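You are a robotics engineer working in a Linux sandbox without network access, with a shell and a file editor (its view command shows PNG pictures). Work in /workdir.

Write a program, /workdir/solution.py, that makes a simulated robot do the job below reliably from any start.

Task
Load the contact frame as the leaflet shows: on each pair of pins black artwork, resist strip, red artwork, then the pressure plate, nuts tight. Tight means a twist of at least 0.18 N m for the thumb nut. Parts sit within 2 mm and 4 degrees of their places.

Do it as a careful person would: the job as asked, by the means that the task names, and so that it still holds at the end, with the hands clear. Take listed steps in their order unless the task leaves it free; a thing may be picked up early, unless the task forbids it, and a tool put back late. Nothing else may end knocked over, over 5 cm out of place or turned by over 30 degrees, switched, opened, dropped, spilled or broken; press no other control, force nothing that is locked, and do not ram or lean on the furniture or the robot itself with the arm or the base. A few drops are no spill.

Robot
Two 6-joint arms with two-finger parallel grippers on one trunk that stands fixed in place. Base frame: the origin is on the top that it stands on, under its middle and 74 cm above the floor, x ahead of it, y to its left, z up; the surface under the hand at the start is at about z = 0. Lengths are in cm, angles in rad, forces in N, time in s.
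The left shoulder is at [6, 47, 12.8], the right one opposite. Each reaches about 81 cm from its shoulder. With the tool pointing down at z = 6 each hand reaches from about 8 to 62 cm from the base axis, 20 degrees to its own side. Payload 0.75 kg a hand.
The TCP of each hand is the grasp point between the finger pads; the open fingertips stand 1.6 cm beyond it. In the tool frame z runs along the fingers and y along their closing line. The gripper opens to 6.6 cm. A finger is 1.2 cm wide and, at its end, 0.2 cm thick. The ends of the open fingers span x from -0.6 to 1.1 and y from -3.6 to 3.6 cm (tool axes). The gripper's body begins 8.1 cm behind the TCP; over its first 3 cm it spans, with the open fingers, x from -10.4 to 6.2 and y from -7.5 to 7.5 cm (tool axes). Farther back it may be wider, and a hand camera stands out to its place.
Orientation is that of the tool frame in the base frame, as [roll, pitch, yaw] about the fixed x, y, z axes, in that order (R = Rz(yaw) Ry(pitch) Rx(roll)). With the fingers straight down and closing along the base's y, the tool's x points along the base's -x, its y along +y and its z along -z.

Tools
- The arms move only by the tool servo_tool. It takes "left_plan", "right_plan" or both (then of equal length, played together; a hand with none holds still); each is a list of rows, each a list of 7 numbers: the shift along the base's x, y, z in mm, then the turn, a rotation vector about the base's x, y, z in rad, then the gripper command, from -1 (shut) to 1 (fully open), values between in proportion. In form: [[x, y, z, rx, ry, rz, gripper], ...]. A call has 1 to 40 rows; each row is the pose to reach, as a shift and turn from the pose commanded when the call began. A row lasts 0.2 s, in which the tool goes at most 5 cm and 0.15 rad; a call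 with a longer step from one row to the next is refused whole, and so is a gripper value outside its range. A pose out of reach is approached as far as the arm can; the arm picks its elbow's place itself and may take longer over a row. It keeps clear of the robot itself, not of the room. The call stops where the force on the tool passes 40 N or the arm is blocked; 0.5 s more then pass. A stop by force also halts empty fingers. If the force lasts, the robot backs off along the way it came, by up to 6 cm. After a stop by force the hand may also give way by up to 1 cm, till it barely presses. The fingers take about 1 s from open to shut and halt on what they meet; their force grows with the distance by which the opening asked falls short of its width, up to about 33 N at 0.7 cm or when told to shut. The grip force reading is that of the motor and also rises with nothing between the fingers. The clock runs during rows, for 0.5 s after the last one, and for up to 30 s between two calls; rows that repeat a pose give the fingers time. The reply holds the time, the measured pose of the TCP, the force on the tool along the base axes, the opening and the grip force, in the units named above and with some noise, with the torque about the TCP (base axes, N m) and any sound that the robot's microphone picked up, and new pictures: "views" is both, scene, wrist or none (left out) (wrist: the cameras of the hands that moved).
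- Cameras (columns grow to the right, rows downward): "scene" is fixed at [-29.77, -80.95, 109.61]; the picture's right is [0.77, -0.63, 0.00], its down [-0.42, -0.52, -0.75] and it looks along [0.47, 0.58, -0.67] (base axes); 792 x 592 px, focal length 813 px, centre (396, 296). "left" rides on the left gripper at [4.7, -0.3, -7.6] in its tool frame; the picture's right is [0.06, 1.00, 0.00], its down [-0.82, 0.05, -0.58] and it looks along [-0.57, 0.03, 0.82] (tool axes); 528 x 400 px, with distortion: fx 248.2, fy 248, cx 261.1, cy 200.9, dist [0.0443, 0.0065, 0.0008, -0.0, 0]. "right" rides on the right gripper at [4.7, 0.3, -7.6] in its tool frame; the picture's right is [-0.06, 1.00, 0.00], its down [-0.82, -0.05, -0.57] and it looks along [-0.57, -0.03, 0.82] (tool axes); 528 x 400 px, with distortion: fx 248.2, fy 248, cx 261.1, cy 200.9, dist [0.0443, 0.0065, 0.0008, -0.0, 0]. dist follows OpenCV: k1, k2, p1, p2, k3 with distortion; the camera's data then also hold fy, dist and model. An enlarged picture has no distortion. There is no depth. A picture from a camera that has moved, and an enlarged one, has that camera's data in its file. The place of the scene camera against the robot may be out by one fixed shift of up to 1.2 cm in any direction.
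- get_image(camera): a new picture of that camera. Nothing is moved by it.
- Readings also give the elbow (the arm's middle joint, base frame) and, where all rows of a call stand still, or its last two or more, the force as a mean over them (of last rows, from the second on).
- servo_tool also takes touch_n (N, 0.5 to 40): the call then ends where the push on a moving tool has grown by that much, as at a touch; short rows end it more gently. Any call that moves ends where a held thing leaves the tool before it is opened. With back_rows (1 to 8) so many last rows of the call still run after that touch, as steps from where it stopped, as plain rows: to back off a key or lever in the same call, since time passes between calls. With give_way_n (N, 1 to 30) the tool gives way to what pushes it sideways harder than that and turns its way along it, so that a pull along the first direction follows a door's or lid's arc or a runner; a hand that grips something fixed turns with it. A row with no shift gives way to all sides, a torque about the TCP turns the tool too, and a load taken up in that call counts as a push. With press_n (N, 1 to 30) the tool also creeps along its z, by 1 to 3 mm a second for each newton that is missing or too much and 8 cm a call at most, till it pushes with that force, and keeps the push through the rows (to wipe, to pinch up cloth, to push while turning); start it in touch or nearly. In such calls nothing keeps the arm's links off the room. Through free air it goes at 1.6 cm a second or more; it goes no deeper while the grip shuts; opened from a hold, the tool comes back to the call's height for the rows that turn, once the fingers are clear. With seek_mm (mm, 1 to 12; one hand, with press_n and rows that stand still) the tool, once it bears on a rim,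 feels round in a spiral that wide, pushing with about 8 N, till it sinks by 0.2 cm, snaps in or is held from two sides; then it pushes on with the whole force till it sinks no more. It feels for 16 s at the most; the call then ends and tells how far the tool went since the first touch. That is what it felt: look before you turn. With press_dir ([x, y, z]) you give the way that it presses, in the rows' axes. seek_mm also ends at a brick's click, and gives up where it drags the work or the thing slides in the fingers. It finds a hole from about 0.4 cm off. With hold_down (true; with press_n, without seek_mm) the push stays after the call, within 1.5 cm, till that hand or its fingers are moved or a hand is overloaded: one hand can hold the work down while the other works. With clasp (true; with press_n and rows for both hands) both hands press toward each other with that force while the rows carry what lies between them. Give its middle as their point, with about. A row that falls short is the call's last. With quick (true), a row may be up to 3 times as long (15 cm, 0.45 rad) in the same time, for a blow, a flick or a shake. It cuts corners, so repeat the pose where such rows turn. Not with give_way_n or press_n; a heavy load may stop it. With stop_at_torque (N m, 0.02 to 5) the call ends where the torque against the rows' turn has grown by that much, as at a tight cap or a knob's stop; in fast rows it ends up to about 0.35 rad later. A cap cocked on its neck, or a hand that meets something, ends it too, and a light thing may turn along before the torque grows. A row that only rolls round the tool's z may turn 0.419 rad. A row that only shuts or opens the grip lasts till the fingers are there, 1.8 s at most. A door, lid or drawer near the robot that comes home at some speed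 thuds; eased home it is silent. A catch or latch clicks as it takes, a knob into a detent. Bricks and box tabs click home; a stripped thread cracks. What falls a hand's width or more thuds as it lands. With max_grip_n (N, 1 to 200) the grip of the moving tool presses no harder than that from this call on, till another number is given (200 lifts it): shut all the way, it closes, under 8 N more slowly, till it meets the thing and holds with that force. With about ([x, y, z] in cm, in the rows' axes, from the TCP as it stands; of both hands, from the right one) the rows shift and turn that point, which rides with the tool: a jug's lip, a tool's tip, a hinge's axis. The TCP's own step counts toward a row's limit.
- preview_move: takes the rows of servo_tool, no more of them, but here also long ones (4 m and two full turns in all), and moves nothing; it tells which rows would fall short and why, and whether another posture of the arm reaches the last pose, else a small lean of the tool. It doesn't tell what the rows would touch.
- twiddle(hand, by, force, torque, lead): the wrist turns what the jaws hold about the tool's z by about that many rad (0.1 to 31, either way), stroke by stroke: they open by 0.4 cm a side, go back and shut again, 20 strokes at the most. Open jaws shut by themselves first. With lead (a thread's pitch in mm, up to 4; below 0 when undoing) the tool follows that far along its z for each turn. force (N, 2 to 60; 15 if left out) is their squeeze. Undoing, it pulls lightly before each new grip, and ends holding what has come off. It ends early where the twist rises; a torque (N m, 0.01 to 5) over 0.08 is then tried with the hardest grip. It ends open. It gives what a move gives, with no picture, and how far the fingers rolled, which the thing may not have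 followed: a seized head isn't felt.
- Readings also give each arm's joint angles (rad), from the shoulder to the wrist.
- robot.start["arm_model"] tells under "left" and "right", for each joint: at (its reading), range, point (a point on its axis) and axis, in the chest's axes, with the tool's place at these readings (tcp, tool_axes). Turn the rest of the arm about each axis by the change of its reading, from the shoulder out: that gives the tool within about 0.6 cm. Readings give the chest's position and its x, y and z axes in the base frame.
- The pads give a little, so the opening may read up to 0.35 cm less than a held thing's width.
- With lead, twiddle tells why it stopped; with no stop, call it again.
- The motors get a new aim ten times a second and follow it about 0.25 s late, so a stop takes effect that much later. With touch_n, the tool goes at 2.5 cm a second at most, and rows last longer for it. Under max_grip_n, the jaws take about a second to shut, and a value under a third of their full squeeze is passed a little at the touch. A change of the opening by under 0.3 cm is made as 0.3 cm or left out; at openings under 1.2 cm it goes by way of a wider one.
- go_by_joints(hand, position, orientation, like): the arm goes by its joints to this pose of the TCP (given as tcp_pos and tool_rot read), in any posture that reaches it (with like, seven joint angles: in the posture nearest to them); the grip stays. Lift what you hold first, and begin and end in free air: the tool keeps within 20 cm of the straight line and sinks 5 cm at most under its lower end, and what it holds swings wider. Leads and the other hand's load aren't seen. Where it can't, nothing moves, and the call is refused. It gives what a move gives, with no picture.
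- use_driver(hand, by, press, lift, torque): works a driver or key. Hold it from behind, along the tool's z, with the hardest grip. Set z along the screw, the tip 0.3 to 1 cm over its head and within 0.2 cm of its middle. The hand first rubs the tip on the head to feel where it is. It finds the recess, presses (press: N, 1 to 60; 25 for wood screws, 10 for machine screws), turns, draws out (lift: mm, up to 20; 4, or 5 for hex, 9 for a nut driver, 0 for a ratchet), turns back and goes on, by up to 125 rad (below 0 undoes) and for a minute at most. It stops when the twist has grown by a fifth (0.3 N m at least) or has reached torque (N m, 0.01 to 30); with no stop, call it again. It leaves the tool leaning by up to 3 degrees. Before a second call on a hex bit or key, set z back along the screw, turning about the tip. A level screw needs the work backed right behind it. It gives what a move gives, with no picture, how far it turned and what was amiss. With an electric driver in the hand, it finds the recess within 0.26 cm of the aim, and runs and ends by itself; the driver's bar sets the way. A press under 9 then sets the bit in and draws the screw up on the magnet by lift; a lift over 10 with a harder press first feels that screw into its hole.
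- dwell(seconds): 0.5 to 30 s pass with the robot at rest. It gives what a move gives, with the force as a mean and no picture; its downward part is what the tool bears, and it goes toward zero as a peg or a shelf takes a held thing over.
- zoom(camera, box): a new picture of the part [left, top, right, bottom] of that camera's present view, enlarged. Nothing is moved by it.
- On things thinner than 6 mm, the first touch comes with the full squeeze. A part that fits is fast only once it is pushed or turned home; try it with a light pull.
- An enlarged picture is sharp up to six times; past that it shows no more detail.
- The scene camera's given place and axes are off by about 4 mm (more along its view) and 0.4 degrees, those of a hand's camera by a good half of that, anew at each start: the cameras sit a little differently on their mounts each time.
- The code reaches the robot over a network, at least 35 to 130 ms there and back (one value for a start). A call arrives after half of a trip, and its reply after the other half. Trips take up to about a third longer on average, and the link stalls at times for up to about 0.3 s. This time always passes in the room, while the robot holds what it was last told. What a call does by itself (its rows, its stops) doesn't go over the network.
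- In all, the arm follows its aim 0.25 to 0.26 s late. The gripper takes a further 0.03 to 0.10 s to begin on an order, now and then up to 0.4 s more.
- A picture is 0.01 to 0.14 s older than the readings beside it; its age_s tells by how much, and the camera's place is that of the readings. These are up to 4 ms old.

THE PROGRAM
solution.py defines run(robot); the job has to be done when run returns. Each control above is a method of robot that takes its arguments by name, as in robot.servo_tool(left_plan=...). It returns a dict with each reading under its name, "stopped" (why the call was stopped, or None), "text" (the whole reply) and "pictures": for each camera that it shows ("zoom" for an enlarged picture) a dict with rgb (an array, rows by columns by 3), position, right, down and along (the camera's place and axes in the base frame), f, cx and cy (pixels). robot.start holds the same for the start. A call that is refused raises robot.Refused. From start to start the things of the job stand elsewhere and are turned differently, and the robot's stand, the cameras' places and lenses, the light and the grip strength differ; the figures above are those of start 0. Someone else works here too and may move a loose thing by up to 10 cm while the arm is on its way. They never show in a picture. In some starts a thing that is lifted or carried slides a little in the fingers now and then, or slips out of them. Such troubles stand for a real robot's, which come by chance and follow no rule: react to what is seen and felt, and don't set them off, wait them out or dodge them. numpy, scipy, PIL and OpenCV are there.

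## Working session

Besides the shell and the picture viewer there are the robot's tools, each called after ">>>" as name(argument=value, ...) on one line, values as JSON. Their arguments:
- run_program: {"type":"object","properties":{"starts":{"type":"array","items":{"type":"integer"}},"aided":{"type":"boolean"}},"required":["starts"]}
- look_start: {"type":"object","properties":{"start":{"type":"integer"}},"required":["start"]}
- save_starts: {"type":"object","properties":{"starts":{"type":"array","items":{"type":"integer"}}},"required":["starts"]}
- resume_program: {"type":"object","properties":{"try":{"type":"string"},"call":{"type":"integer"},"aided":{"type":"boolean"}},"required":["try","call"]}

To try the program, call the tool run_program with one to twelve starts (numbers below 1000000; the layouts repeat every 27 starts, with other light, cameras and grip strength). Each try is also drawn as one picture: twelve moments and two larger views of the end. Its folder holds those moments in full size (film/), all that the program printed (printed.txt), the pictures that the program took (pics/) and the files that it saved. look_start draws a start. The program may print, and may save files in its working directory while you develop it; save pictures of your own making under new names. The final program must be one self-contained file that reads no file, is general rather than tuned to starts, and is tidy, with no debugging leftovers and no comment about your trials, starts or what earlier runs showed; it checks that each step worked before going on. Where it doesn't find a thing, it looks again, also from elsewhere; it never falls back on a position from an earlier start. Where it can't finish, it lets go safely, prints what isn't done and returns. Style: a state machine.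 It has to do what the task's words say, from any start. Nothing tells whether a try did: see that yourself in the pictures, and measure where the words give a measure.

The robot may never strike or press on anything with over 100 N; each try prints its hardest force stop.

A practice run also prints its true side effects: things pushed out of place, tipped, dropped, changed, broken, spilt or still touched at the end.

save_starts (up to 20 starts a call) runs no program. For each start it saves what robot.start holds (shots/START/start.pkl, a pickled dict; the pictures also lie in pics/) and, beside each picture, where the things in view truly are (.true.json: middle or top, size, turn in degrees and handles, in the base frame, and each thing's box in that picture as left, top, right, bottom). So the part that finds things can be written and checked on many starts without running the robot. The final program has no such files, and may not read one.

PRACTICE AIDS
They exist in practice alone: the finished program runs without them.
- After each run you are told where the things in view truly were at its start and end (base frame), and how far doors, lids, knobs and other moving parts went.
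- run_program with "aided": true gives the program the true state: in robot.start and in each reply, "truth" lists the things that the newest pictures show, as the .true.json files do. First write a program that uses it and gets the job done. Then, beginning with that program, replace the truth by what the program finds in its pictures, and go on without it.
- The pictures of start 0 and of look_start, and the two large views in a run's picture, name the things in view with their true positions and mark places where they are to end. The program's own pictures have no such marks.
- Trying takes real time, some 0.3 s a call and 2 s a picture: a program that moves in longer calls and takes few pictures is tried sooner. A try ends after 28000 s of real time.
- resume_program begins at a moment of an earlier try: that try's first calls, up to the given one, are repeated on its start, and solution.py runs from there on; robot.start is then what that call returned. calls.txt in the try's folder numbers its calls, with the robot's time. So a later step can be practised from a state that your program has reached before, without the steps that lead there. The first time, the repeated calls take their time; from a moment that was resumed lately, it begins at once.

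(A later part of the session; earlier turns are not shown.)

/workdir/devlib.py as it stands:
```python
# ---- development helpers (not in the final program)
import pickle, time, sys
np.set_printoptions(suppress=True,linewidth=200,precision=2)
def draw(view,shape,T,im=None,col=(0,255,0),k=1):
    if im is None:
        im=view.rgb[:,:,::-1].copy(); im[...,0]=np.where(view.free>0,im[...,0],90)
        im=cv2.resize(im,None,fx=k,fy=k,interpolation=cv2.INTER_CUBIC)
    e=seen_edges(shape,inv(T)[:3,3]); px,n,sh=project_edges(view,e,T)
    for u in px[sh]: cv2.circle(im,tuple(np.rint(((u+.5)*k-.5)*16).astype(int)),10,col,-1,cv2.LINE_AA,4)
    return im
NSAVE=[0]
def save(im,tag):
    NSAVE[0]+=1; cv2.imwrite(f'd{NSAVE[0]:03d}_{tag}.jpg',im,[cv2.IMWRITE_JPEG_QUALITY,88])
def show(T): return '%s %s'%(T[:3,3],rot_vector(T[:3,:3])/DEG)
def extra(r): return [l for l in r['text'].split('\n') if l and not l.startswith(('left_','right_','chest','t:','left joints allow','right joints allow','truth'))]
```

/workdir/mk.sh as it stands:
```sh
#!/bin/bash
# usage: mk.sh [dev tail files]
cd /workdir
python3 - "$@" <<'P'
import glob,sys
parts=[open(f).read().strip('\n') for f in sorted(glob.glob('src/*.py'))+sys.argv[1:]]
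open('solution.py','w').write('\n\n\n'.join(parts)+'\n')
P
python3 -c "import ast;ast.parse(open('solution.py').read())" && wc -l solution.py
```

>>> resume_program(try="083_start136", call=351, aided=true)

```text
start 136: the program ran to its end; ended at 429 s after 3 calls; force stops 0; side effects: frame bottom is still touched; picture: runs/085_start136/film.png
truly, at the start (base frame, cm): register pin middle [23.0, 50.1, 2.1], turned 76.0 degrees; register pin middle [22.0, 46.2, 2.1], turned 76.0 degrees; register pin middle [21.1, 42.3, 2.1], turned 76.0 degrees; register pin middle [20.1, 38.4, 2.1], turned 76.0 degrees; bottom artwork middle [32.6, 41.4, 1.6], turned 0.0 degrees; resist strip middle [48.6, 41.5, 1.5], turned 0.0 degrees; top artwork middle [40.6, 41.4, 1.6], turned 0.0 degrees; bottom artwork middle [38.1, -4.8, 1.6], turned -8.0 degrees; resist strip middle [30.2, -3.6, 1.5], turned -8.0 degrees; top artwork middle [46.0, -6.0, 1.6], turned -8.0 degrees; pressure plate middle [46.1, 19.2, 1.7], turned -90.0 degrees; thumb nut middle [34.1, -15.4, 0.8], turned -124.0 degrees; thumb nut middle [16.7, -3.8, 0.8], turned 78.0 degrees; artwork rest middle [38.1, -4.8, 0.7], turned -98.0 degrees; contact frame base middle [31.0, 19.0, 2.7], turned -90.0 degrees; thick washer middle [30.5, -22.0, 1.8], turned 90.0 degrees
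truly, at the end (base frame, cm): register pin middle [25.4, 24.0, 2.9], turned 13.0 degrees; register pin middle [36.6, 14.0, 2.9], turned 34.0 degrees; register pin middle [25.4, 14.0, 2.9], turned 35.0 degrees; register pin middle [36.6, 24.0, 2.9], turned 75.0 degrees; bottom artwork middle [20.8, 31.2, 1.2], turned 128.0 degrees; resist strip middle [48.6, 41.5, 1.5], turned 0.0 degrees; top artwork middle [40.6, 41.4, 1.6], turned 0.0 degrees; bottom artwork middle [31.0, 14.0, 2.6], turned -90.0 degrees; resist strip middle [30.2, -3.6, 1.5], turned -8.0 degrees; top artwork middle [46.0, -6.0, 1.6], turned -8.0 degrees; pressure plate middle [46.1, 19.2, 1.7], turned -90.0 degrees; thumb nut middle [34.1, -15.4, 0.8], turned -124.0 degrees; thumb nut middle [16.7, -3.8, 0.8], turned 78.0 degrees; register pin holder middle [21.3, 44.2, 0.7], turned -104.0 degrees; contact frame base middle [31.0, 19.0, 2.7], turned -90.0 degrees; artwork rest middle [40.6, 41.4, 0.7], turned -90.0 degrees
left [{'name': 'bottom artwork', 'centre': [20.8, 31.2, 1.2], 'size': [5.0, 13.5, 0.3], 'yaw': 128.0, 'tilt': 171, 'foot_top_z': [0.0, 2.4]}, {'name': 'bottom artwork', 'centre': [31.0, 14.0, 2.6], 'size': [5.0, 13.5, 0.3], 'yaw': -90.0, 'tilt': 0, 'foot_top_z': [2.4, 2.7]}]
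scene [{'name': 'bottom artwork', 'centre': [20.8, 31.2, 1.2], 'size': [5.0, 13.5, 0.3], 'yaw': 128.0, 'tilt': 171, 'foot_top_z': [0.0, 2.4]}, {'name': 'bottom artwork', 'centre': [31.0, 14.0, 2.6], 'size': [5.0, 13.5, 0.3], 'yaw': -90.0, 'tilt': 0, 'foot_top_z': [2.4, 2.7]}]
```

>>> resume_program(try="083_start136", call=352, aided=true)

```text
start 136: the program ran to its end; ended at 430 s after 3 calls; force stops 0; side effects: none; picture: runs/086_start136/film.png
truly, at the start (base frame, cm): register pin middle [23.0, 50.1, 2.1], turned 76.0 degrees; register pin middle [22.0, 46.2, 2.1], turned 76.0 degrees; register pin middle [21.1, 42.3, 2.1], turned 76.0 degrees; register pin middle [20.1, 38.4, 2.1], turned 76.0 degrees; bottom artwork middle [32.6, 41.4, 1.6], turned 0.0 degrees; resist strip middle [48.6, 41.5, 1.5], turned 0.0 degrees; top artwork middle [40.6, 41.4, 1.6], turned 0.0 degrees; bottom artwork middle [38.1, -4.8, 1.6], turned -8.0 degrees; resist strip middle [30.2, -3.6, 1.5], turned -8.0 degrees; top artwork middle [46.0, -6.0, 1.6], turned -8.0 degrees; pressure plate middle [46.1, 19.2, 1.7], turned -90.0 degrees; thumb nut middle [34.1, -15.4, 0.8], turned -124.0 degrees; thumb nut middle [16.7, -3.8, 0.8], turned 78.0 degrees; artwork rest middle [38.1, -4.8, 0.7], turned -98.0 degrees; contact frame base middle [31.0, 19.0, 2.7], turned -90.0 degrees; thick washer middle [30.5, -22.0, 1.8], turned 90.0 degrees
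truly, at the end (base frame, cm): register pin middle [25.4, 24.0, 2.9], turned 13.0 degrees; register pin middle [36.6, 14.0, 2.9], turned 34.0 degrees; register pin middle [25.4, 14.0, 2.9], turned 35.0 degrees; register pin middle [36.6, 24.0, 2.9], turned 75.0 degrees; bottom artwork middle [15.7, 26.6, 0.2], turned 119.0 degrees; resist strip middle [48.6, 41.5, 1.5], turned 0.0 degrees; top artwork middle [40.6, 41.4, 1.6], turned 0.0 degrees; bottom artwork middle [31.0, 14.0, 2.6], turned -90.0 degrees; resist strip middle [30.2, -3.6, 1.5], turned -8.0 degrees; top artwork middle [46.0, -6.0, 1.6], turned -8.0 degrees; pressure plate middle [46.1, 19.2, 1.7], turned -90.0 degrees; thumb nut middle [34.1, -15.4, 0.8], turned -124.0 degrees; thumb nut middle [16.7, -3.8, 0.8], turned 78.0 degrees; contact frame base middle [31.0, 19.0, 2.7], turned -90.0 degrees; register pin holder middle [21.3, 44.2, 0.7], turned -104.0 degrees; spacer sleeve middle [30.5, -33.0, 1.6], turned 90.0 degrees
left [{'name': 'bottom artwork', 'centre': [15.7, 26.6, 0.2], 'size': [5.0, 13.5, 0.3], 'yaw': 119.0, 'tilt': 180, 'foot_top_z': [0.0, 0.3]}, {'name': 'bottom artwork', 'centre': [31.0, 14.0, 2.6], 'size': [5.0, 13.5, 0.3], 'yaw': -90.0, 'tilt': 0, 'foot_top_z': [2.4, 2.7]}]
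scene [{'name': 'bottom artwork', 'centre': [15.7, 26.6, 0.2], 'size': [5.0, 13.5, 0.3], 'yaw': 119.0, 'tilt': 180, 'foot_top_z': [0.0, 0.3]}, {'name': 'bottom artwork', 'centre': [31.0, 14.0, 2.6], 'size': [5.0, 13.5, 0.3], 'yaw': -90.0, 'tilt': 0, 'foot_top_z': [2.4, 2.7]}]
```

```bash
cd /workdir && cat src/40_arm.py
```

```text
# ---------------------------------------------------------------------------
# An arm: its kinematics, their calibration from pictures, and its moves
# ---------------------------------------------------------------------------

DOWN = np.diag([-1.0, 1.0, -1.0])
FINGERTIP = np.array([0.28, 0.0, 1.62])     # middle of the fingers' ends, in tool axes
TRAVEL_HEIGHT = 9.0


class Trouble(Exception):
    """A step did not work out; the text says what was seen or felt."""


class NotSeen(Trouble):
    def __init__(self, thing):
        super().__init__(f"the {thing.kind.name} is not seen at {thing.at.round(1)}")
        self.thing = thing


class Stopped(Trouble):
    """The robot ended a move early."""


def hand_axes(heading, lean=0.0):
    """Fingers down, the hand camera looking toward heading; lean swings its gaze downward."""
    return rot(Z_AXIS * heading) @ rot(Y_AXIS * lean) @ DOWN


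def fingertips_at(point, heading, lean=0.0):
    R = hand_axes(heading, lean)
    return pose(point - R @ FINGERTIP, R)


def twists(axes, points, at):
    """Columns: the shift of point at and the turn, for a unit turn about each axis."""
    return np.vstack([np.cross(axes, at - points).T, np.transpose(axes)])


class Chain:
    """The six joints as the robot describes them."""

    def __init__(self, start, side):
        model, chest = start["arm_model"][side], np.array(start["chest position"])
        self.used = [k for k, axis in enumerate(model["axis"]) if norm(axis) > 0.5]
        self.at, self.range = (np.array(model[key])[self.used] for key in ("at", "range"))
        self.points = np.array(model["point"])[self.used] + chest
        self.axes = unit(np.array(model["axis"])[self.used])
        axes = Rotation.from_matrix(np.transpose(model["tool_axes"])).as_matrix()
        self.tool = pose(model["tcp"] + chest, axes)
        self.shoulder = self.points[1]
        self.low = self.range[:, 0] + (0.03, 0.03, 0.35, 1.4, 2.0, 0.03)
        self.high = self.range[:, 1] - (0.03, 0.03, 0.03, 1.4, 0.03, 0.03)

    def forward(self, q):
        """The tool's pose, and the axes of the joints with a point on each."""
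        T, axes, points = np.eye(4), [], []
        for axis, point, angle in zip(self.axes, self.points, q - self.at):
            axes.append(T[:3, :3] @ axis)
            points.append(T[:3, :3] @ point + T[:3, 3])
            R = rot(axis * angle)
            T = T @ pose(point - R @ point, R)
        return T @ self.tool, np.array(axes), np.array(points)

    def solve(self, T, q):
        """The joint angles near q that give pose T, or None."""
        for _ in range(40):
            now, axes, points = self.forward(q)
            gap = pose_gap(now, T)
            if np.abs(gap).max() < 1e-5:
                return np.r_[q[:5], wrap(q[5])]
            step = np.linalg.lstsq(twists(axes, points, now[:3, 3]), gap, rcond=1e-6)[0]
            q = q + step * min(1.0, 0.4 / np.abs(step[:5]).max())
        return None

    def posture(self, T):
        """The elbow-up joint angles for pose T, or None where they come near a limit."""
        here, there = (P[:2, 3] - self.shoulder[:2] for P in (self.tool, T))
        swing = wrap(np.arctan2(there[1], there[0]) - np.arctan2(here[1], here[0]))
        q = np.array([self.at[0] + swing * self.axes[0, 2], 0.2, 1.5, 0.0, 1.4, 0.0])
        gap = pose_gap(self.forward(q)[0], T)
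        q[5] = gap[5]
        q = self.solve(T, q)
        return q if q is not None and np.all((q > self.low) & (q < self.high)) else None

    def strain(self, q):
        """A cost that grows with the wrist's roll and toward the joints' limits and the trunk."""
        elbow, wrist = self.forward(q)[2][[2, 4], :2]
        forearm = np.linalg.norm(np.linspace(elbow, wrist, 12), axis=1).min()
        trunk = min(forearm - 18, wrist[0] - 14 + max(0, abs(wrist[1]) - 20) / 4)
        room = np.r_[np.minimum(q - self.low, self.high - q) - (0.07, 0.07, 0.15, 0.2, 0.05, 0.12), trunk]
        tight = np.maximum(1 - room / (0.2, 0.2, 0.4, 0.2, 0.2, 0.15, 2.5), 0)
        return 0.2 * abs(q[5]) + 2.5 * tight @ tight if room.min() > 0 else np.inf


class Calibration:
    """What lies between the readings and the truth: joint offsets, the arm's base, the camera's mount."""
    NOISE = np.r_[[0.025] * 3, [0.08 * DEG] * 3]

    def __init__(self, chain, mount):
        self.chain, self.given_mount = chain, mount
        self.prior = np.r_[[2.5 * DEG] * 6, 2.0, 2.0, 1.0, 0.5 * DEG, 0.5 * DEG, 2 * DEG, [0.2] * 3, [0.3 * DEG] * 3]
        self.covariance = np.diag(self.prior ** 2)
        self.sightings = []
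        self.take(np.zeros(18))

    def take(self, values):
        self.values, self.offsets = values, values[:6]
        foot = pose(self.chain.points[0])
        self.base = moved(foot, values[6:12]) @ inv(foot)
        self.mount = moved(self.given_mount, values[12:])

    def tool(self, q):
        return self.base @ self.chain.forward(q + self.offsets)[0]

    def slopes(self, q, in_camera):
        """The pose of a thing that the camera sees so, and how each value changes it (its own axes)."""
        tool, axes, points = self.chain.forward(q + self.offsets)
        tool, axes, points = self.base @ tool, axes @ self.base[:3, :3].T, apply(self.base, points)
        camera = tool @ self.mount
        T, R, none = camera @ in_camera, tool[:3, :3], np.zeros((3, 3))
        J = np.hstack([twists(axes, points, T[:3, 3]),
                       np.vstack([np.eye(3), none]), twists(np.eye(3), points[0], T[:3, 3]),
                       np.vstack([R, none]), twists(R.T, camera[:3, 3], T[:3, 3])])
        return T, np.kron(np.eye(2), T[:3, :3].T) @ J

    def doubt(self, q, in_camera):
        """How far off a thing's place in the camera may be, along and about its own axes."""
        J = self.slopes(q, in_camera)[1]
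        return np.sqrt(np.diag(J @ self.covariance @ J.T))

    def gain(self, q, in_camera):
        """How much a sighting of a thing at that pose in the camera would teach."""
        J = self.slopes(q, in_camera)[1] / (self.NOISE * norm(in_camera[:3, 3]) / 15)[:, None]
        return np.linalg.slogdet(np.eye(6) + J @ self.covariance @ J.T)[1]

    def learn(self, q, fit, truth):
        """Adds a sighting of a thing whose true pose is known."""
        self.sightings.append((q, fit.T, truth, np.linalg.inv(fit.covariance + np.diag(self.NOISE ** 2))))
        for _ in range(2):
            information, pull = np.diag(self.prior ** -2.0), -self.values / self.prior ** 2
            for q, in_camera, truth, weight in self.sightings:
                T, J = self.slopes(q, in_camera)
                off = inv(T) @ truth
                miss = np.r_[off[:3, 3], rot_vector(off[:3, :3])]
                expected = np.linalg.inv(weight) + J @ self.covariance @ J.T
                weight = weight / (1 + miss @ np.linalg.solve(expected, miss) / 20)
                information += J.T @ weight @ J
                pull += J.T @ weight @ miss
            self.take(self.values + np.linalg.solve(information, pull))
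        self.covariance = np.linalg.inv(information)


class Slack:
    """Learns how far each joint trails its command, so that the command can lead it by as much.

    The trail is made of friction, the sag under the arm's weight, a part that varies from move to
    move, and the error in the commanded pose as it is reckoned here.
    """
    SCATTER = np.array([2.0, 2.5, 4.0, 2.0, 3.0, 2.5]) * 1e-3

    def __init__(self, chain):
        self.chain = chain
        friction, sag = np.array([[2.6, 17, 6.5, 3, 4, 2.8], [0, 19, 11, 70, 35, 0]]) * 1e-3
        self.values = np.r_[np.zeros(6), friction, sag, 0, 0, 0.45, 0, -0.006, 0]
        spread = np.r_[self.SCATTER, friction / 4, sag / 3, [0.2] * 3, [0.004] * 3]
        self.covariance = np.diag(spread ** 2)

    def slopes(self, q, sides):
        T, axes, points = self.chain.forward(q)
        lever = np.cross(axes, apply(T, (0, 0, -12)) - points)[:, 2] / 40
        load = np.r_[1, 0.18 + 0.82 * abs(lever[1]), 1, 1, 1, 1]
        own = np.eye(6)
        own[3:, 3:] = T[:3, :3]
        reckoning = np.linalg.lstsq(twists(axes, points, T[:3, 3]), own, rcond=1e-4)[0]
        return np.hstack([np.eye(6), np.diag(sides * load), np.diag(lever), -reckoning])

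    def command(self, q, sides=0.0):
        """The command that holds the joints at q; sides, from -1 to 1, is which way it pulls them."""
        return q + self.slopes(q, sides) @ self.values

    def sides(self, q, command):
        middle = self.command(q)
        return (command - middle) / (self.command(q, 1.0) - middle)

    def restart(self):
        """After a stop the robot takes the measured pose as its command."""
        self.values[18:] = self.covariance[18:] = self.covariance[:, 18:] = 0
        self.covariance[18:, 18:] = np.diag(np.r_[[0.1] * 3, [0.002] * 3] ** 2)

    def learn(self, q, command, travel, last_leg):
        """After a free move: a joint that moved to the end trails by its full friction."""
        kept = np.r_[[np.exp(-0.03 - norm(travel) / 0.25)] * 6, np.ones(18)]
        self.values *= kept
        self.covariance *= np.outer(kept, kept)
        self.covariance[:6, :6] += np.diag((1 - kept[:6] ** 2) * self.SCATTER ** 2)
        sides = self.sides(q, command)
        moving = (np.abs(last_leg) > 1.5e-3) & (travel * last_leg > 0)
        use = moving | (np.abs(sides) > 1)
        H = self.slopes(q, np.sign(np.where(moving, last_leg, sides)))[use]
        noise = np.diag((0.5 * self.SCATTER + 0.02 * np.minimum(np.abs(last_leg), 0.1))[use] ** 2)
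        gain = self.covariance @ H.T @ np.linalg.inv(H @ self.covariance @ H.T + noise)
        self.values += gain @ ((command - q)[use] - H @ self.values)
        self.values[6:12] = np.maximum(self.values[6:12], 1e-3)
        self.covariance -= gain @ H @ self.covariance


class Arm:
    FINGER = np.array([(0.66, 0.0, 2.0), (0.66, 0.25, 2.0), (-0.2, 0.0, 1.75), (-0.2, 0.25, 1.75),
                       (2.35, 0.0, -4.3), (2.75, 0.5, -4.7), (2.55, 2.6, -4.2), (2.2, 2.7, -5.5),
                       (-1.0, 0.0, -3.0), (-1.0, 0.0, -6.0), (1.0, 4.0, -7.0), (2.3, 3.3, -4.6)])

    def __init__(self, robot, side):
        self.robot, self.side = robot, side
        self.chain = Chain(robot.start, side)
        self.slack, self.grip = Slack(self.chain), 1.0
        self.shunned = []   # poses that something kept the hand from
        self.read(robot.start)
        self.command = self.chain.solve(pose(self.chain.forward(self.q)[0][:3, 3], DOWN), self.q)
        camera = View(robot.start["pictures"][side]).read_pose
        self.calibration = Calibration(self.chain, inv(self.chain.forward(self.q)[0]) @ camera)

    def read(self, reply):
        """Takes the joint angles that best agree with both the read angles and the read pose."""
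        side = self.side
        R = Rotation.from_euler("xyz", reply[side + "_tool_rot"]).as_matrix()
        q = np.array(reply[side + "_joint angles"])[self.chain.used]
        T, axes, points = self.chain.forward(q)
        trust = np.array([0.04] * 3 + [0.7] * 3)
        J = twists(axes, points, T[:3, 3]) * trust[:, None]
        gap = pose_gap(T, pose(reply[side + "_tcp_pos"], R)) * trust
        self.q = q + np.linalg.solve(J.T @ J + np.eye(6), J.T @ gap)
        self.opening = reply[side + "_opening"]
        self.twist = -R[:, 2] @ reply[side + "_wrist_torque"]
        return reply

    @property
    def tool(self):
        return self.calibration.tool(self.q)

    @property
    def camera(self):
        return self.tool @ self.calibration.mount

    def posture(self, T):
        """The joint readings at which the tool truly is at T, or None."""
        q = self.chain.posture(inv(self.calibration.base) @ T)
        return None if q is None else q - self.calibration.offsets

    def call(self, tool, **arguments):
        reply = self.read(getattr(self.robot, tool)(**arguments))
        if reply["stopped"] or "out of reach" in reply["text"]:
            self.command = self.q
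            self.slack.restart()
            raise Stopped(f"the {self.side} hand stopped: {reply['stopped'] or 'out of reach'}")
        return reply

    def plan(self, commands):
        """Joint commands as rows for the robot."""
        begin, rows, turned = self.chain.forward(self.command)[0], [], np.zeros(3)
        for command in commands:
            way, short = np.split(pose_gap(begin, self.chain.forward(command)[0]), 2)
            turned = min(short, short - 2 * np.pi * unit(short), key=lambda each: norm(each - turned))
            rows.append(np.r_[10 * way, turned, self.grip].tolist())
        return {self.side + "_plan": rows}

    def play(self, commands, **options):
        """Sends joint commands, as rows of a permitted length."""
        rows = [self.command]
        for command in commands:
            gap = pose_gap(*(self.chain.forward(c)[0] for c in (rows[-1], command)))
            count = int(max(norm(gap[:3]) / 4.4, norm(gap[3:]) / 0.138)) + 1
            rows += list(np.linspace(rows[-1], command, count + 1)[1:])
        for leg in np.array_split(rows[1:], (len(rows) + 38) // 40):
            reply = self.call("servo_tool", **self.plan(leg), **options)
            self.command = leg[-1]
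        return reply

    def route(self, start, goal, stride=1):
        """Joint angles, row by row, that take the TCP straight to a goal and ease off at the end."""
        model = self.calibration
        begin, T = model.tool(start), model.tool(goal)
        span = max(norm(T[:3, 3] - begin[:3, 3]) / 3.5, norm(pose_gap(begin, T)[3:]) / 0.12,
                   np.abs(goal - start).max() / 0.12, 1e-6)
        count = int(np.ceil(span / stride))
        shares = np.arange(1, count + 1) / count
        if count > 1:
            shares = np.insert(shares, -1, 1 - 0.25 / count)
        route = []
        for share in shares:
            q = start + share * (goal - start)
            way = pose(begin[:3, 3] + share * (T[:3, 3] - begin[:3, 3]), model.tool(q)[:3, :3])
            straight = self.chain.solve(inv(model.base) @ way, q + model.offsets)
            route.append(q if straight is None else straight - model.offsets)
        return route

    def go(self, T, touching=False):
        """Moves the tool straight to its true pose T; touching, where it may meet something."""
        goal = self.posture(T)
        if goal is None:
            raise Trouble(f"the {self.side} hand cannot reach {T[:3, 3].round(1)}")
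        route = np.array([self.q, self.q] + self.route(self.q, goal))
        travels = route[2:] - route[:-2]
        resting = np.clip(self.slack.sides(self.q, self.command), -0.5, 0.5)
        sides = np.where(np.abs(travels) > 6e-4, np.sign(travels), resting)
        self.play([self.slack.command(q, side) for q, side in zip(route[2:], sides)])
        if not touching:
            self.slack.learn(self.q, self.command, self.q - route[0], travels[-1])

    def lifted(self, T, rise):
        """Pose T lifted, and drawn in or pushed out as far as the arm's reach requires."""
        inward = unit((self.chain.shoulder - T[:3, 3]) * (1, 1, 0))
        choices = [pose(rise * (Z_AXIS + pull * inward)) @ T for pull in (0, 0.4, 0.8, -0.4, 1.4)]
        return next((P for P in choices if self.posture(P) is not None), choices[0])

    def raised(self, T):
        """Pose T lifted to travelling height."""
        rise = TRAVEL_HEIGHT - apply(T, FINGERTIP)[2]
        return self.lifted(T, rise) if rise > 1.5 else T

    def travel(self, T):
        """Goes to T over the things on the bench."""
        now = self.tool
        for waypoint in (self.raised(now), self.raised(T)):
            if waypoint is not now and waypoint is not T:
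                self.go(waypoint)
        self.go(T)

    def may_travel(self, T):
        """Whether the robot would let the arm go to T, with some room to its trunk and its own base."""
        stops = [self.q] + [self.posture(P) for P in (self.raised(self.tool), self.raised(T), T)]
        if any(q is None for q in stops):
            return False
        for P, toward in product((T, self.raised(T)), (np.zeros(3), self.chain.shoulder)):
            nearer = self.posture(pose(unit((toward - T[:3, 3]) * (1, 1, 0))) @ P)
            stops += [] if nearer is None else [nearer]
        route = [q for a, b in zip(stops, stops[1:]) for q in self.route(a, b, stride=4)]
        plan = self.plan([self.slack.command(q) for q in route[:40]])
        return "every row is in reach" in self.robot.preview_move(**plan)["text"]

    def miss(self, T, points=(FINGERTIP,)):
        """The largest sideways and vertical distances of these tool points from where T has them."""
        gaps = apply(T, points) - apply(self.tool, points)
        return np.linalg.norm(gaps[:, :2], axis=1).max(), np.abs(gaps[:, 2]).max()

    def settle(self, T, points=(FINGERTIP,), sideways=0.08, vertical=0.15, touching=False):
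        """Goes to T and corrects till the tool is there within the tolerances, or gives up near it."""
        slack = copy.deepcopy(self.slack)
        for tries in range(8):
            excess = np.subtract(self.miss(T, points), (sideways, vertical)).max()
            if excess <= 0:
                return
            if tries > 2 and excess > 0.3:
                self.slack = slack
                self.shunned.append(T)
                raise Trouble(f"the {self.side} hand is held off {T[:3, 3].round(1)}")
            self.go(T, touching=touching)

    def dip_slope(self, point):
        """How a tool point moves for each radian of the shoulder alone."""
        _, axes, points = self.chain.forward(self.q + self.calibration.offsets)
        base = self.calibration.base
        return np.cross(base[:3, :3] @ axes[1], apply(self.tool, point) - apply(base, points[1]))

    def dip(self, depth, point, wiggle=0.0):
        """Lowers the tool by the shoulder alone, so that friction holds the other joints in line.

        With wiggle (cm) the waist and wrist then circle, which lets a chamfer draw the part in.
        """
        travel = np.eye(6)[1] * depth / -self.dip_slope(point)[2]
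        low = self.slack.command(self.q + travel, np.sign(travel))
        commands = [low - travel * share for share in (1.0, 0.6, 0.3, 0.0)]
        if wiggle:
            swing = self.slack.values[6:12] + wiggle / np.array([40, 40, 35, 20, 22, 6])
            commands += [low + swing * (np.cos(a), 0, 0, 0, np.sin(a), np.cos(1.5 * a))
                         for a in np.arange(8) * np.pi / 2] + [low]
        self.play(commands)

    def roll(self, angle, press=False, **options):
        """Turns the last joint alone to this reading; with press, the shoulder bears down by some newtons."""
        route = np.linspace(self.q, np.r_[self.q[:5], angle], min(int(abs(angle - self.q[5]) / 0.06) + 2, 41))
        try:
            self.play([self.slack.command(q, 1.6 * press * np.eye(6)[1]) for q in route[1:]], **options)
        except Stopped as stop:
            if "torque" not in str(stop):
                raise

    def set_fingers(self, opening, force=None):
        """Opens or shuts the fingers where the hand stands, and returns the opening that they got to."""
        self.grip = float(np.clip(2 * opening / FULL_OPENING - 1, -1, 1))
        options = {} if force is None else {"max_grip_n": force}
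        resting = self.slack.command(self.q)
        self.play([resting] if opening else [(resting + self.command) / 2] * 3, **options)
        return self.opening

    def look(self):
        self.call("dwell", seconds=0.5)
        return self.mask_fingers(View(self.robot.get_image(camera=self.side)["pictures"][self.side]))

    def zoom(self, view, points, margin=0.5):
        """An enlarged view round these points (camera axes), from the same place as view."""
        pixels = view.pixels(points)
        room = margin * view.f[0] / points[:, 2].min()
        half = max((np.ptp(pixels, axis=0) / 2 + room) / view.size) * view.size
        half = np.clip(half, view.size / 10, view.size / 2 - 1)
        middle = np.clip((pixels.min(0) + pixels.max(0)) / 2, half, view.size - half)
        box = np.rint(np.r_[middle - half, middle + half]).astype(int).tolist()
        return self.mask_fingers(View(self.robot.zoom(camera=self.side, box=box)["pictures"]["zoom"]))

    def mask_fingers(self, view):
        for side in (-1, 1):
            corners = (self.FINGER + (0, self.opening / 2, 0)) * (1, side, 1)
            seen = apply(inv(self.calibration.mount), corners)
            pixels = seen[:, :2] / np.maximum(seen[:, 2:], 0.5) * view.f + view.centre
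            cv2.fillConvexPoly(view.free, cv2.convexHull(np.rint(pixels).astype(np.int32)), 0)
        view.free = cv2.erode(view.free, np.ones((7, 7), np.uint8), iterations=round(view.f[0] / 250))
        return view

    def view_pose(self, point, distance, heading, lean, row=-0.3):
        """The tool pose from which the camera has point this far off, above the fingers in its picture."""
        R = hand_axes(heading, lean)
        return pose(point - R @ apply(self.calibration.mount, distance * unit((0, row, 1))), R)
```

```bash
cd /workdir && for f in runs/08[0-3]_*/log.txt; do awk -v f=$f '/^\[[0-9]+\] (PICK|PLACE|SCREW|CHECK)/{st=$2" "$5" "$6} /TROUBLE/{print f, st, substr($0,1,90)}' $f; done | grep -v "start136" | sed 's/runs.//; s/.log.txt//' | cut -c1-170
```

```text
080_start100 PLACE ('resist strip', [313] TROUBLE the left hand stopped: stopped in row 3 (left hand): the held thing left the
080_start102 PLACE ('resist strip', [374] TROUBLE the left hand stopped: stopped in row 3 (left hand): the held thing left the
080_start102 SCREW   [834] TROUBLE the left hand is held off [31.6 10.2  6.2]
080_start103 SCREW   [870] TROUBLE the fingers slid off the nut
080_start104 PICK ('red artwork', [388] TROUBLE the left hand is held off [43.  -4.9  2.3]
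080_start105 SCREW   [955] TROUBLE the left hand stopped: stopped in row 27 (left hand): the held thing left th
080_start109 PICK ('black artwork', [280] TROUBLE the black artwork is not seen at [33.3 40.6  0. ]
081_start115 PICK ('pressure plate', [457] TROUBLE the pressure plate is not seen at [10.6 23.7  0. ]
081_start116 PICK ('resist strip', [312] TROUBLE the resist strip has left the fingers
081_start118 PICK ('black artwork', [280] TROUBLE the left hand stopped: stopped in row 1 (left hand): the held thing left the
082_start125 PICK ('pressure plate', [460] TROUBLE the pressure plate is not seen at [45.4 15.1  0. ]
082_start125 PICK ('pressure plate', [469] TROUBLE the pressure plate is not seen at [45.6 25.   0. ]
082_start130 PICK ('red artwork', [391] TROUBLE the left hand is held off [53.3  1.5  1.9]
082_start134 PICK ('pressure plate', [455] TROUBLE the pressure plate is not seen at [47.2 19.7  0. ]
082_start135 PICK ('thumb nut', [569] TROUBLE the thumb nut is not seen at [17.9 13.1  0. ]
083_start139 PLACE ('black artwork', [243] TROUBLE the left hand stopped: stopped in row 3 (left hand): the held thing left the
083_start141 PICK ('resist strip', [352] TROUBLE the left hand stopped: stopped in row 1 (left hand): the held thing left the
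083_start141 PICK ('red artwork', [540] TROUBLE the left hand stopped: stopped in row 1 (left hand): the held thing left the
083_start143 PLACE ('register pin', [147] TROUBLE the left hand is held off [36.7 13.2  5.7]
083_start143 SCREW   [653] TROUBLE the left hand is held off [30.7  8.8  6.2]
083_start147 PICK ('register pin', [181] TROUBLE the register pin is not seen at [18.4 38.1  0.4]
```

```bash
cd /workdir && for f in 080_start100 080_start102 081_start116 081_start118 083_start139 083_start141; do echo == $f; grep -v preview runs/$f/log.txt | grep -B9 -A7 -E "TROUBLE.*(left the)" | grep -v "first_allowed\|RECOVER\|REPLY" | cut -c1-150 | grep -v SCREW | head -32; done
```

```text
== 080_start100
[304]    fit d062 Strip s0.99 v1.00 d12 [ 0.   -0.    0.01] [0.16 0.19 0.  ]
[304]    settle miss 0.02 0.42
[305]    settle miss 0.05 0.09
[306]    set_fingers (0, 15.0) -> 4.93 tips[32.66 -4.02  1.05]
[311]    fit d063 Strip s0.96 v0.91 d10 [ 0.02 -0.01  0.05] [ 0.5   0.17 -0.  ]
[311] PLACE t=352 left ('resist strip', (0, -5.0, 2.6999999999999997)) 
[313] TROUBLE the left hand stopped: stopped in row 3 (left hand): the held thing left the tool; the commanded pose is now the measured one
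[315]    set_fingers (1.5, None) -> 1.5 tips[33.02 -4.52  9.71]
[315] FIND_PART t=357 left ('resist strip', (0, -5.0, 2.6999999999999997)) 
[319]    things resist strip(32.6,-1.4,1.40|-80)
[319] PICK t=361 left ('resist strip', (0, -5.0, 2.6999999999999997)) resist strip(32.6,-1.4,1.40|-80)
[323]    fit d064 Strip s1.00 v1.00 d18 [-0.02  0.04 -0.02] [0.04 0.12 0.08]
== 080_start102
[365]    fit d071 Strip s0.99 v1.00 d11 [-0.01 -0.02  0.04] [ 0.21  0.53 -0.05]
[365]    settle miss 0.07 0.29
[366]    settle miss 0.03 0.01
[367]    set_fingers (0, 15.0) -> 4.94 tips[48.37 44.77  0.93]
[372]    fit d072 Strip s0.96 v0.82 d10 [ 0.02 -0.02  0.11] [0.48 0.63 0.06]
[372] PLACE t=402 left ('resist strip', (0, 5.0, 2.6999999999999997)) 
[374] TROUBLE the left hand stopped: stopped in row 3 (left hand): the held thing left the tool; the commanded pose is now the measured one
[376]    set_fingers (1.5, None) -> 1.5 tips[48.45 44.7   9.2 ]
[376] FIND_PART t=408 left ('resist strip', (0, 5.0, 2.6999999999999997)) 
[380]    things resist strip(48.5,47.5,1.40|-85)
[380] PICK t=411 left ('resist strip', (0, 5.0, 2.6999999999999997)) resist strip(48.5,47.5,1.40|-85)
[384]    fit d073 Strip s1.00 v1.00 d18 [0.01 0.01 0.03] [0.44 0.6  0.04]
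== 081_start116
[297] FIND_PART t=331 left ('resist strip', (0, -5.0, 2.6999999999999997)) 
[297] PICK t=331 left ('resist strip', (0, -5.0, 2.6999999999999997)) resist strip(32.6,-4.8,1.40|90)
[302]    fit d061 Strip s1.00 v1.00 d18 [-0.05  0.01 -0.02] [ 0.04 -0.32  0.07]
[305]    fit d062 Strip s0.99 v1.00 d12 [-0.  0. -0.] [-0.02 -0.27  0.02]
[305]    settle miss 0.09 0.30
[306]    settle miss 0.06 0.03
[307]    set_fingers (0, 15.0) -> 4.94 tips[32.68 -6.81  0.92]
[312] TROUBLE the resist strip has left the fingers
[314]    set_fingers (1.5, None) -> 1.5 tips[32.85 -6.95  4.58]
[315] FIND_PART t=350 left ('resist strip', (0, -5.0, 2.6999999999999997)) 
[319]    things resist strip(32.6,-5.0,1.40|-90)
[319] PICK t=354 left ('resist strip', (0, -5.0, 2.6999999999999997)) resist strip(32.6,-5.0,1.40|-90)
[323]    fit d063 Strip s1.00 v1.00 d18 [-0.01  0.    0.01] [-0.05  0.32 -0.01]
== 081_start118
[276]       go [ 0.01 -0.03 -0.41] dq[  0.4  17.  -20.9  -2.4  14.5   3.5] lead[ -7.5 -20.   21.5  13.8 -25.6 -11.5] q[0.97 0.92 0.84 0.22 1.13 2.24]
[276]       go [ 0.05 -0.16  0.65] dq[-0.  -8.2 -3.8  2.9  1.7 -1.4] lead[ -5.5 -57.   17.    9.9 -20.8  -8.8] q[0.97 0.89 0.86 0.22 1.12 2.23]
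[276]       go [-0.05  0.16 -0.26] dq[ -0.   -9.   26.4  -0.  -20.1   1.4] lead[ -5.2   0.8 -12.    6.2   0.5  -3.2] q[0.97 0.89 0.89 0.22 1.1  2.23]
[276]       go [-0.08  0.22 -0.13] dq[ 0.2 -6.5 15.3 -3.5 -4.7 -0.5] lead[ -5.2   4.1 -32.2  10.8   7.2  -8.7] q[0.97 0.89 0.88 0.22 1.11 2.23]
[276]       go [0.03 0.04 0.1 ] dq[ 0.1 -0.9 -2.2 -3.5  3.6 -0. ] lead[ -4.9   2.  -21.8  14.4   0.7  -7.3] q[0.97 0.9  0.86 0.22 1.12 2.23]
[277]    set_fingers (0, 15.0) -> 4.95 tips[38.85 -5.6   1.24]
[277]    RISE [ 0.03 -0.08  0.14] sides [-0.56  1.02 -0.94  1.52  0.74 -0.51] fric [ 3.5 18.8  7.4  2.5  4.6  3.8]
[280] TROUBLE the left hand stopped: stopped in row 1 (left hand): the held thing left the tool; the commanded pose is now the measured one
[282]    set_fingers (1.57, None) -> 1.56 tips[38.94 -5.92  5.03]
[283] FIND_PART t=325 left ('black artwork', (0, -5.0, 2.4)) 
[287]    things black artwork(39.2,-3.8,1.40|79)
[287] PICK t=329 left ('black artwork', (0, -5.0, 2.4)) black artwork(39.2,-3.8,1.40|79)
[291]    fit d049 Strip s0.99 v1.00 d18 [-0.02 -0.   -0.17] [-0.81 -0.48  0.15]
== 083_start139
[234]    settle miss 0.04 0.18
[235]    settle miss 0.09 0.04
[236]    set_fingers (0, 15.0) -> 4.95 tips[40.07 -8.1   0.84]
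[236]    RISE [-0.01  0.05 -0.2 ] sides [ 0.34  1.05  0.75  0.49 -0.8  -0.57] fric [ 2.3 17.6  7.4  2.9  4.4  3.7]
[241]    fit d045 Strip s0.98 v0.90 d10 [-0.01  0.    0.14] [ 0.27  0.08 -0.28]
[241] PLACE t=260 left ('black artwork', (0, -5.0, 2.4)) 
[243] TROUBLE the left hand stopped: stopped in row 3 (left hand): the held thing left the tool; the commanded pose is now the measured one
[245]    set_fingers (1.5, None) -> 1.5 tips[40.43 -8.34 10.08]
[245] FIND_PART t=265 left ('black artwork', (0, -5.0, 2.4)) 
[250]    things black artwork(40.0,-6.4,1.40|88)
[250] PICK t=276 left ('black artwork', (0, -5.0, 2.4)) black artwork(40.0,-6.4,1.40|88)
[255]    fit d046 Strip s0.99 v0.99 d18 [-0.01  0.05 -0.17] [-0.96  0.61  0.28]
== 083_start141
[341]    fit d061 Strip s1.00 v1.00 d18 [-0.28 -0.18 -0.  ] [ 0.19 -0.21  0.38]
[344]    fit d062 Strip s1.00 v1.00 d11 [ 0.   -0.02  0.01] [-0.07 -0.25 -0.06]
[346]    settle miss 0.05 0.25
[348]    settle miss 0.11 0.15
[349]    set_fingers (0, 15.0) -> 4.96 tips[34.68 -4.47  1.01]
[349]    RISE [ 0.    0.05 -0.14] sides [-0.79 -0.99  1.13  0.81 -0.17 -0.92] fric [ 3.7 18.9  9.3  2.6  4.1  3.6]
[352] TROUBLE the left hand stopped: stopped in row 1 (left hand): the held thing left the tool; the commanded pose is now the measured one
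[354]    set_fingers (1.5, None) -> 1.52 tips[34.75 -4.58  4.01]
[355] FIND_PART t=372 left ('resist strip', (0, -5.0, 2.6999999999999997)) 
[359]    things resist strip(34.8,-2.4,1.40|81)
[359] PICK t=376 left ('resist strip', (0, -5.0, 2.6999999999999997)) resist strip(34.8,-2.4,1.40|81)
[363]    fit d063 Strip s1.00 v1.00 d18 [-0.06 -0.02 -0.01] [ 0.02 -0.26  0.08]
--
[525] PICK t=590 left ('red artwork', (0, 5.0, 2.9)) red artwork(41.0,43.6,1.40|-82)
[530]    fit d102 Strip s0.91 v1.00 d18 [ 0.02  0.   -0.11] [ 0.77  0.73 -0.23]
[533]    fit d103 Strip s0.87 v1.00 d11 [-0.02  0.02 -0.03] [-0.04  0.53  0.04]
[534]    settle miss 0.07 0.09
[536]    settle miss 0.09 0.01
[537]    set_fingers (0, 15.0) -> 4.96 tips[41.29 41.47  0.88]
[540] TROUBLE the left hand stopped: stopped in row 1 (left hand): the held thing left the tool; the commanded pose is now the measured one
[542]    set_fingers (1.5, None) -> 1.52 tips[41.52 41.53  3.15]
[543] FIND_PART t=609 left ('red artwork', (0, 5.0, 2.9)) 
[548]    things red artwork(41.1,43.7,1.40|-82)
[548] PICK t=614 left ('red artwork', (0, 5.0, 2.9)) red artwork(41.1,43.7,1.40|-82)
[552]    fit d104 Strip s0.89 v1.00 d18 [-0.02 -0.   -0.12] [0.72 0.82 0.01]
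```

```bash
cd /workdir && ./mk.sh devlib.py trace.py
```

```text
2148 solution.py
```

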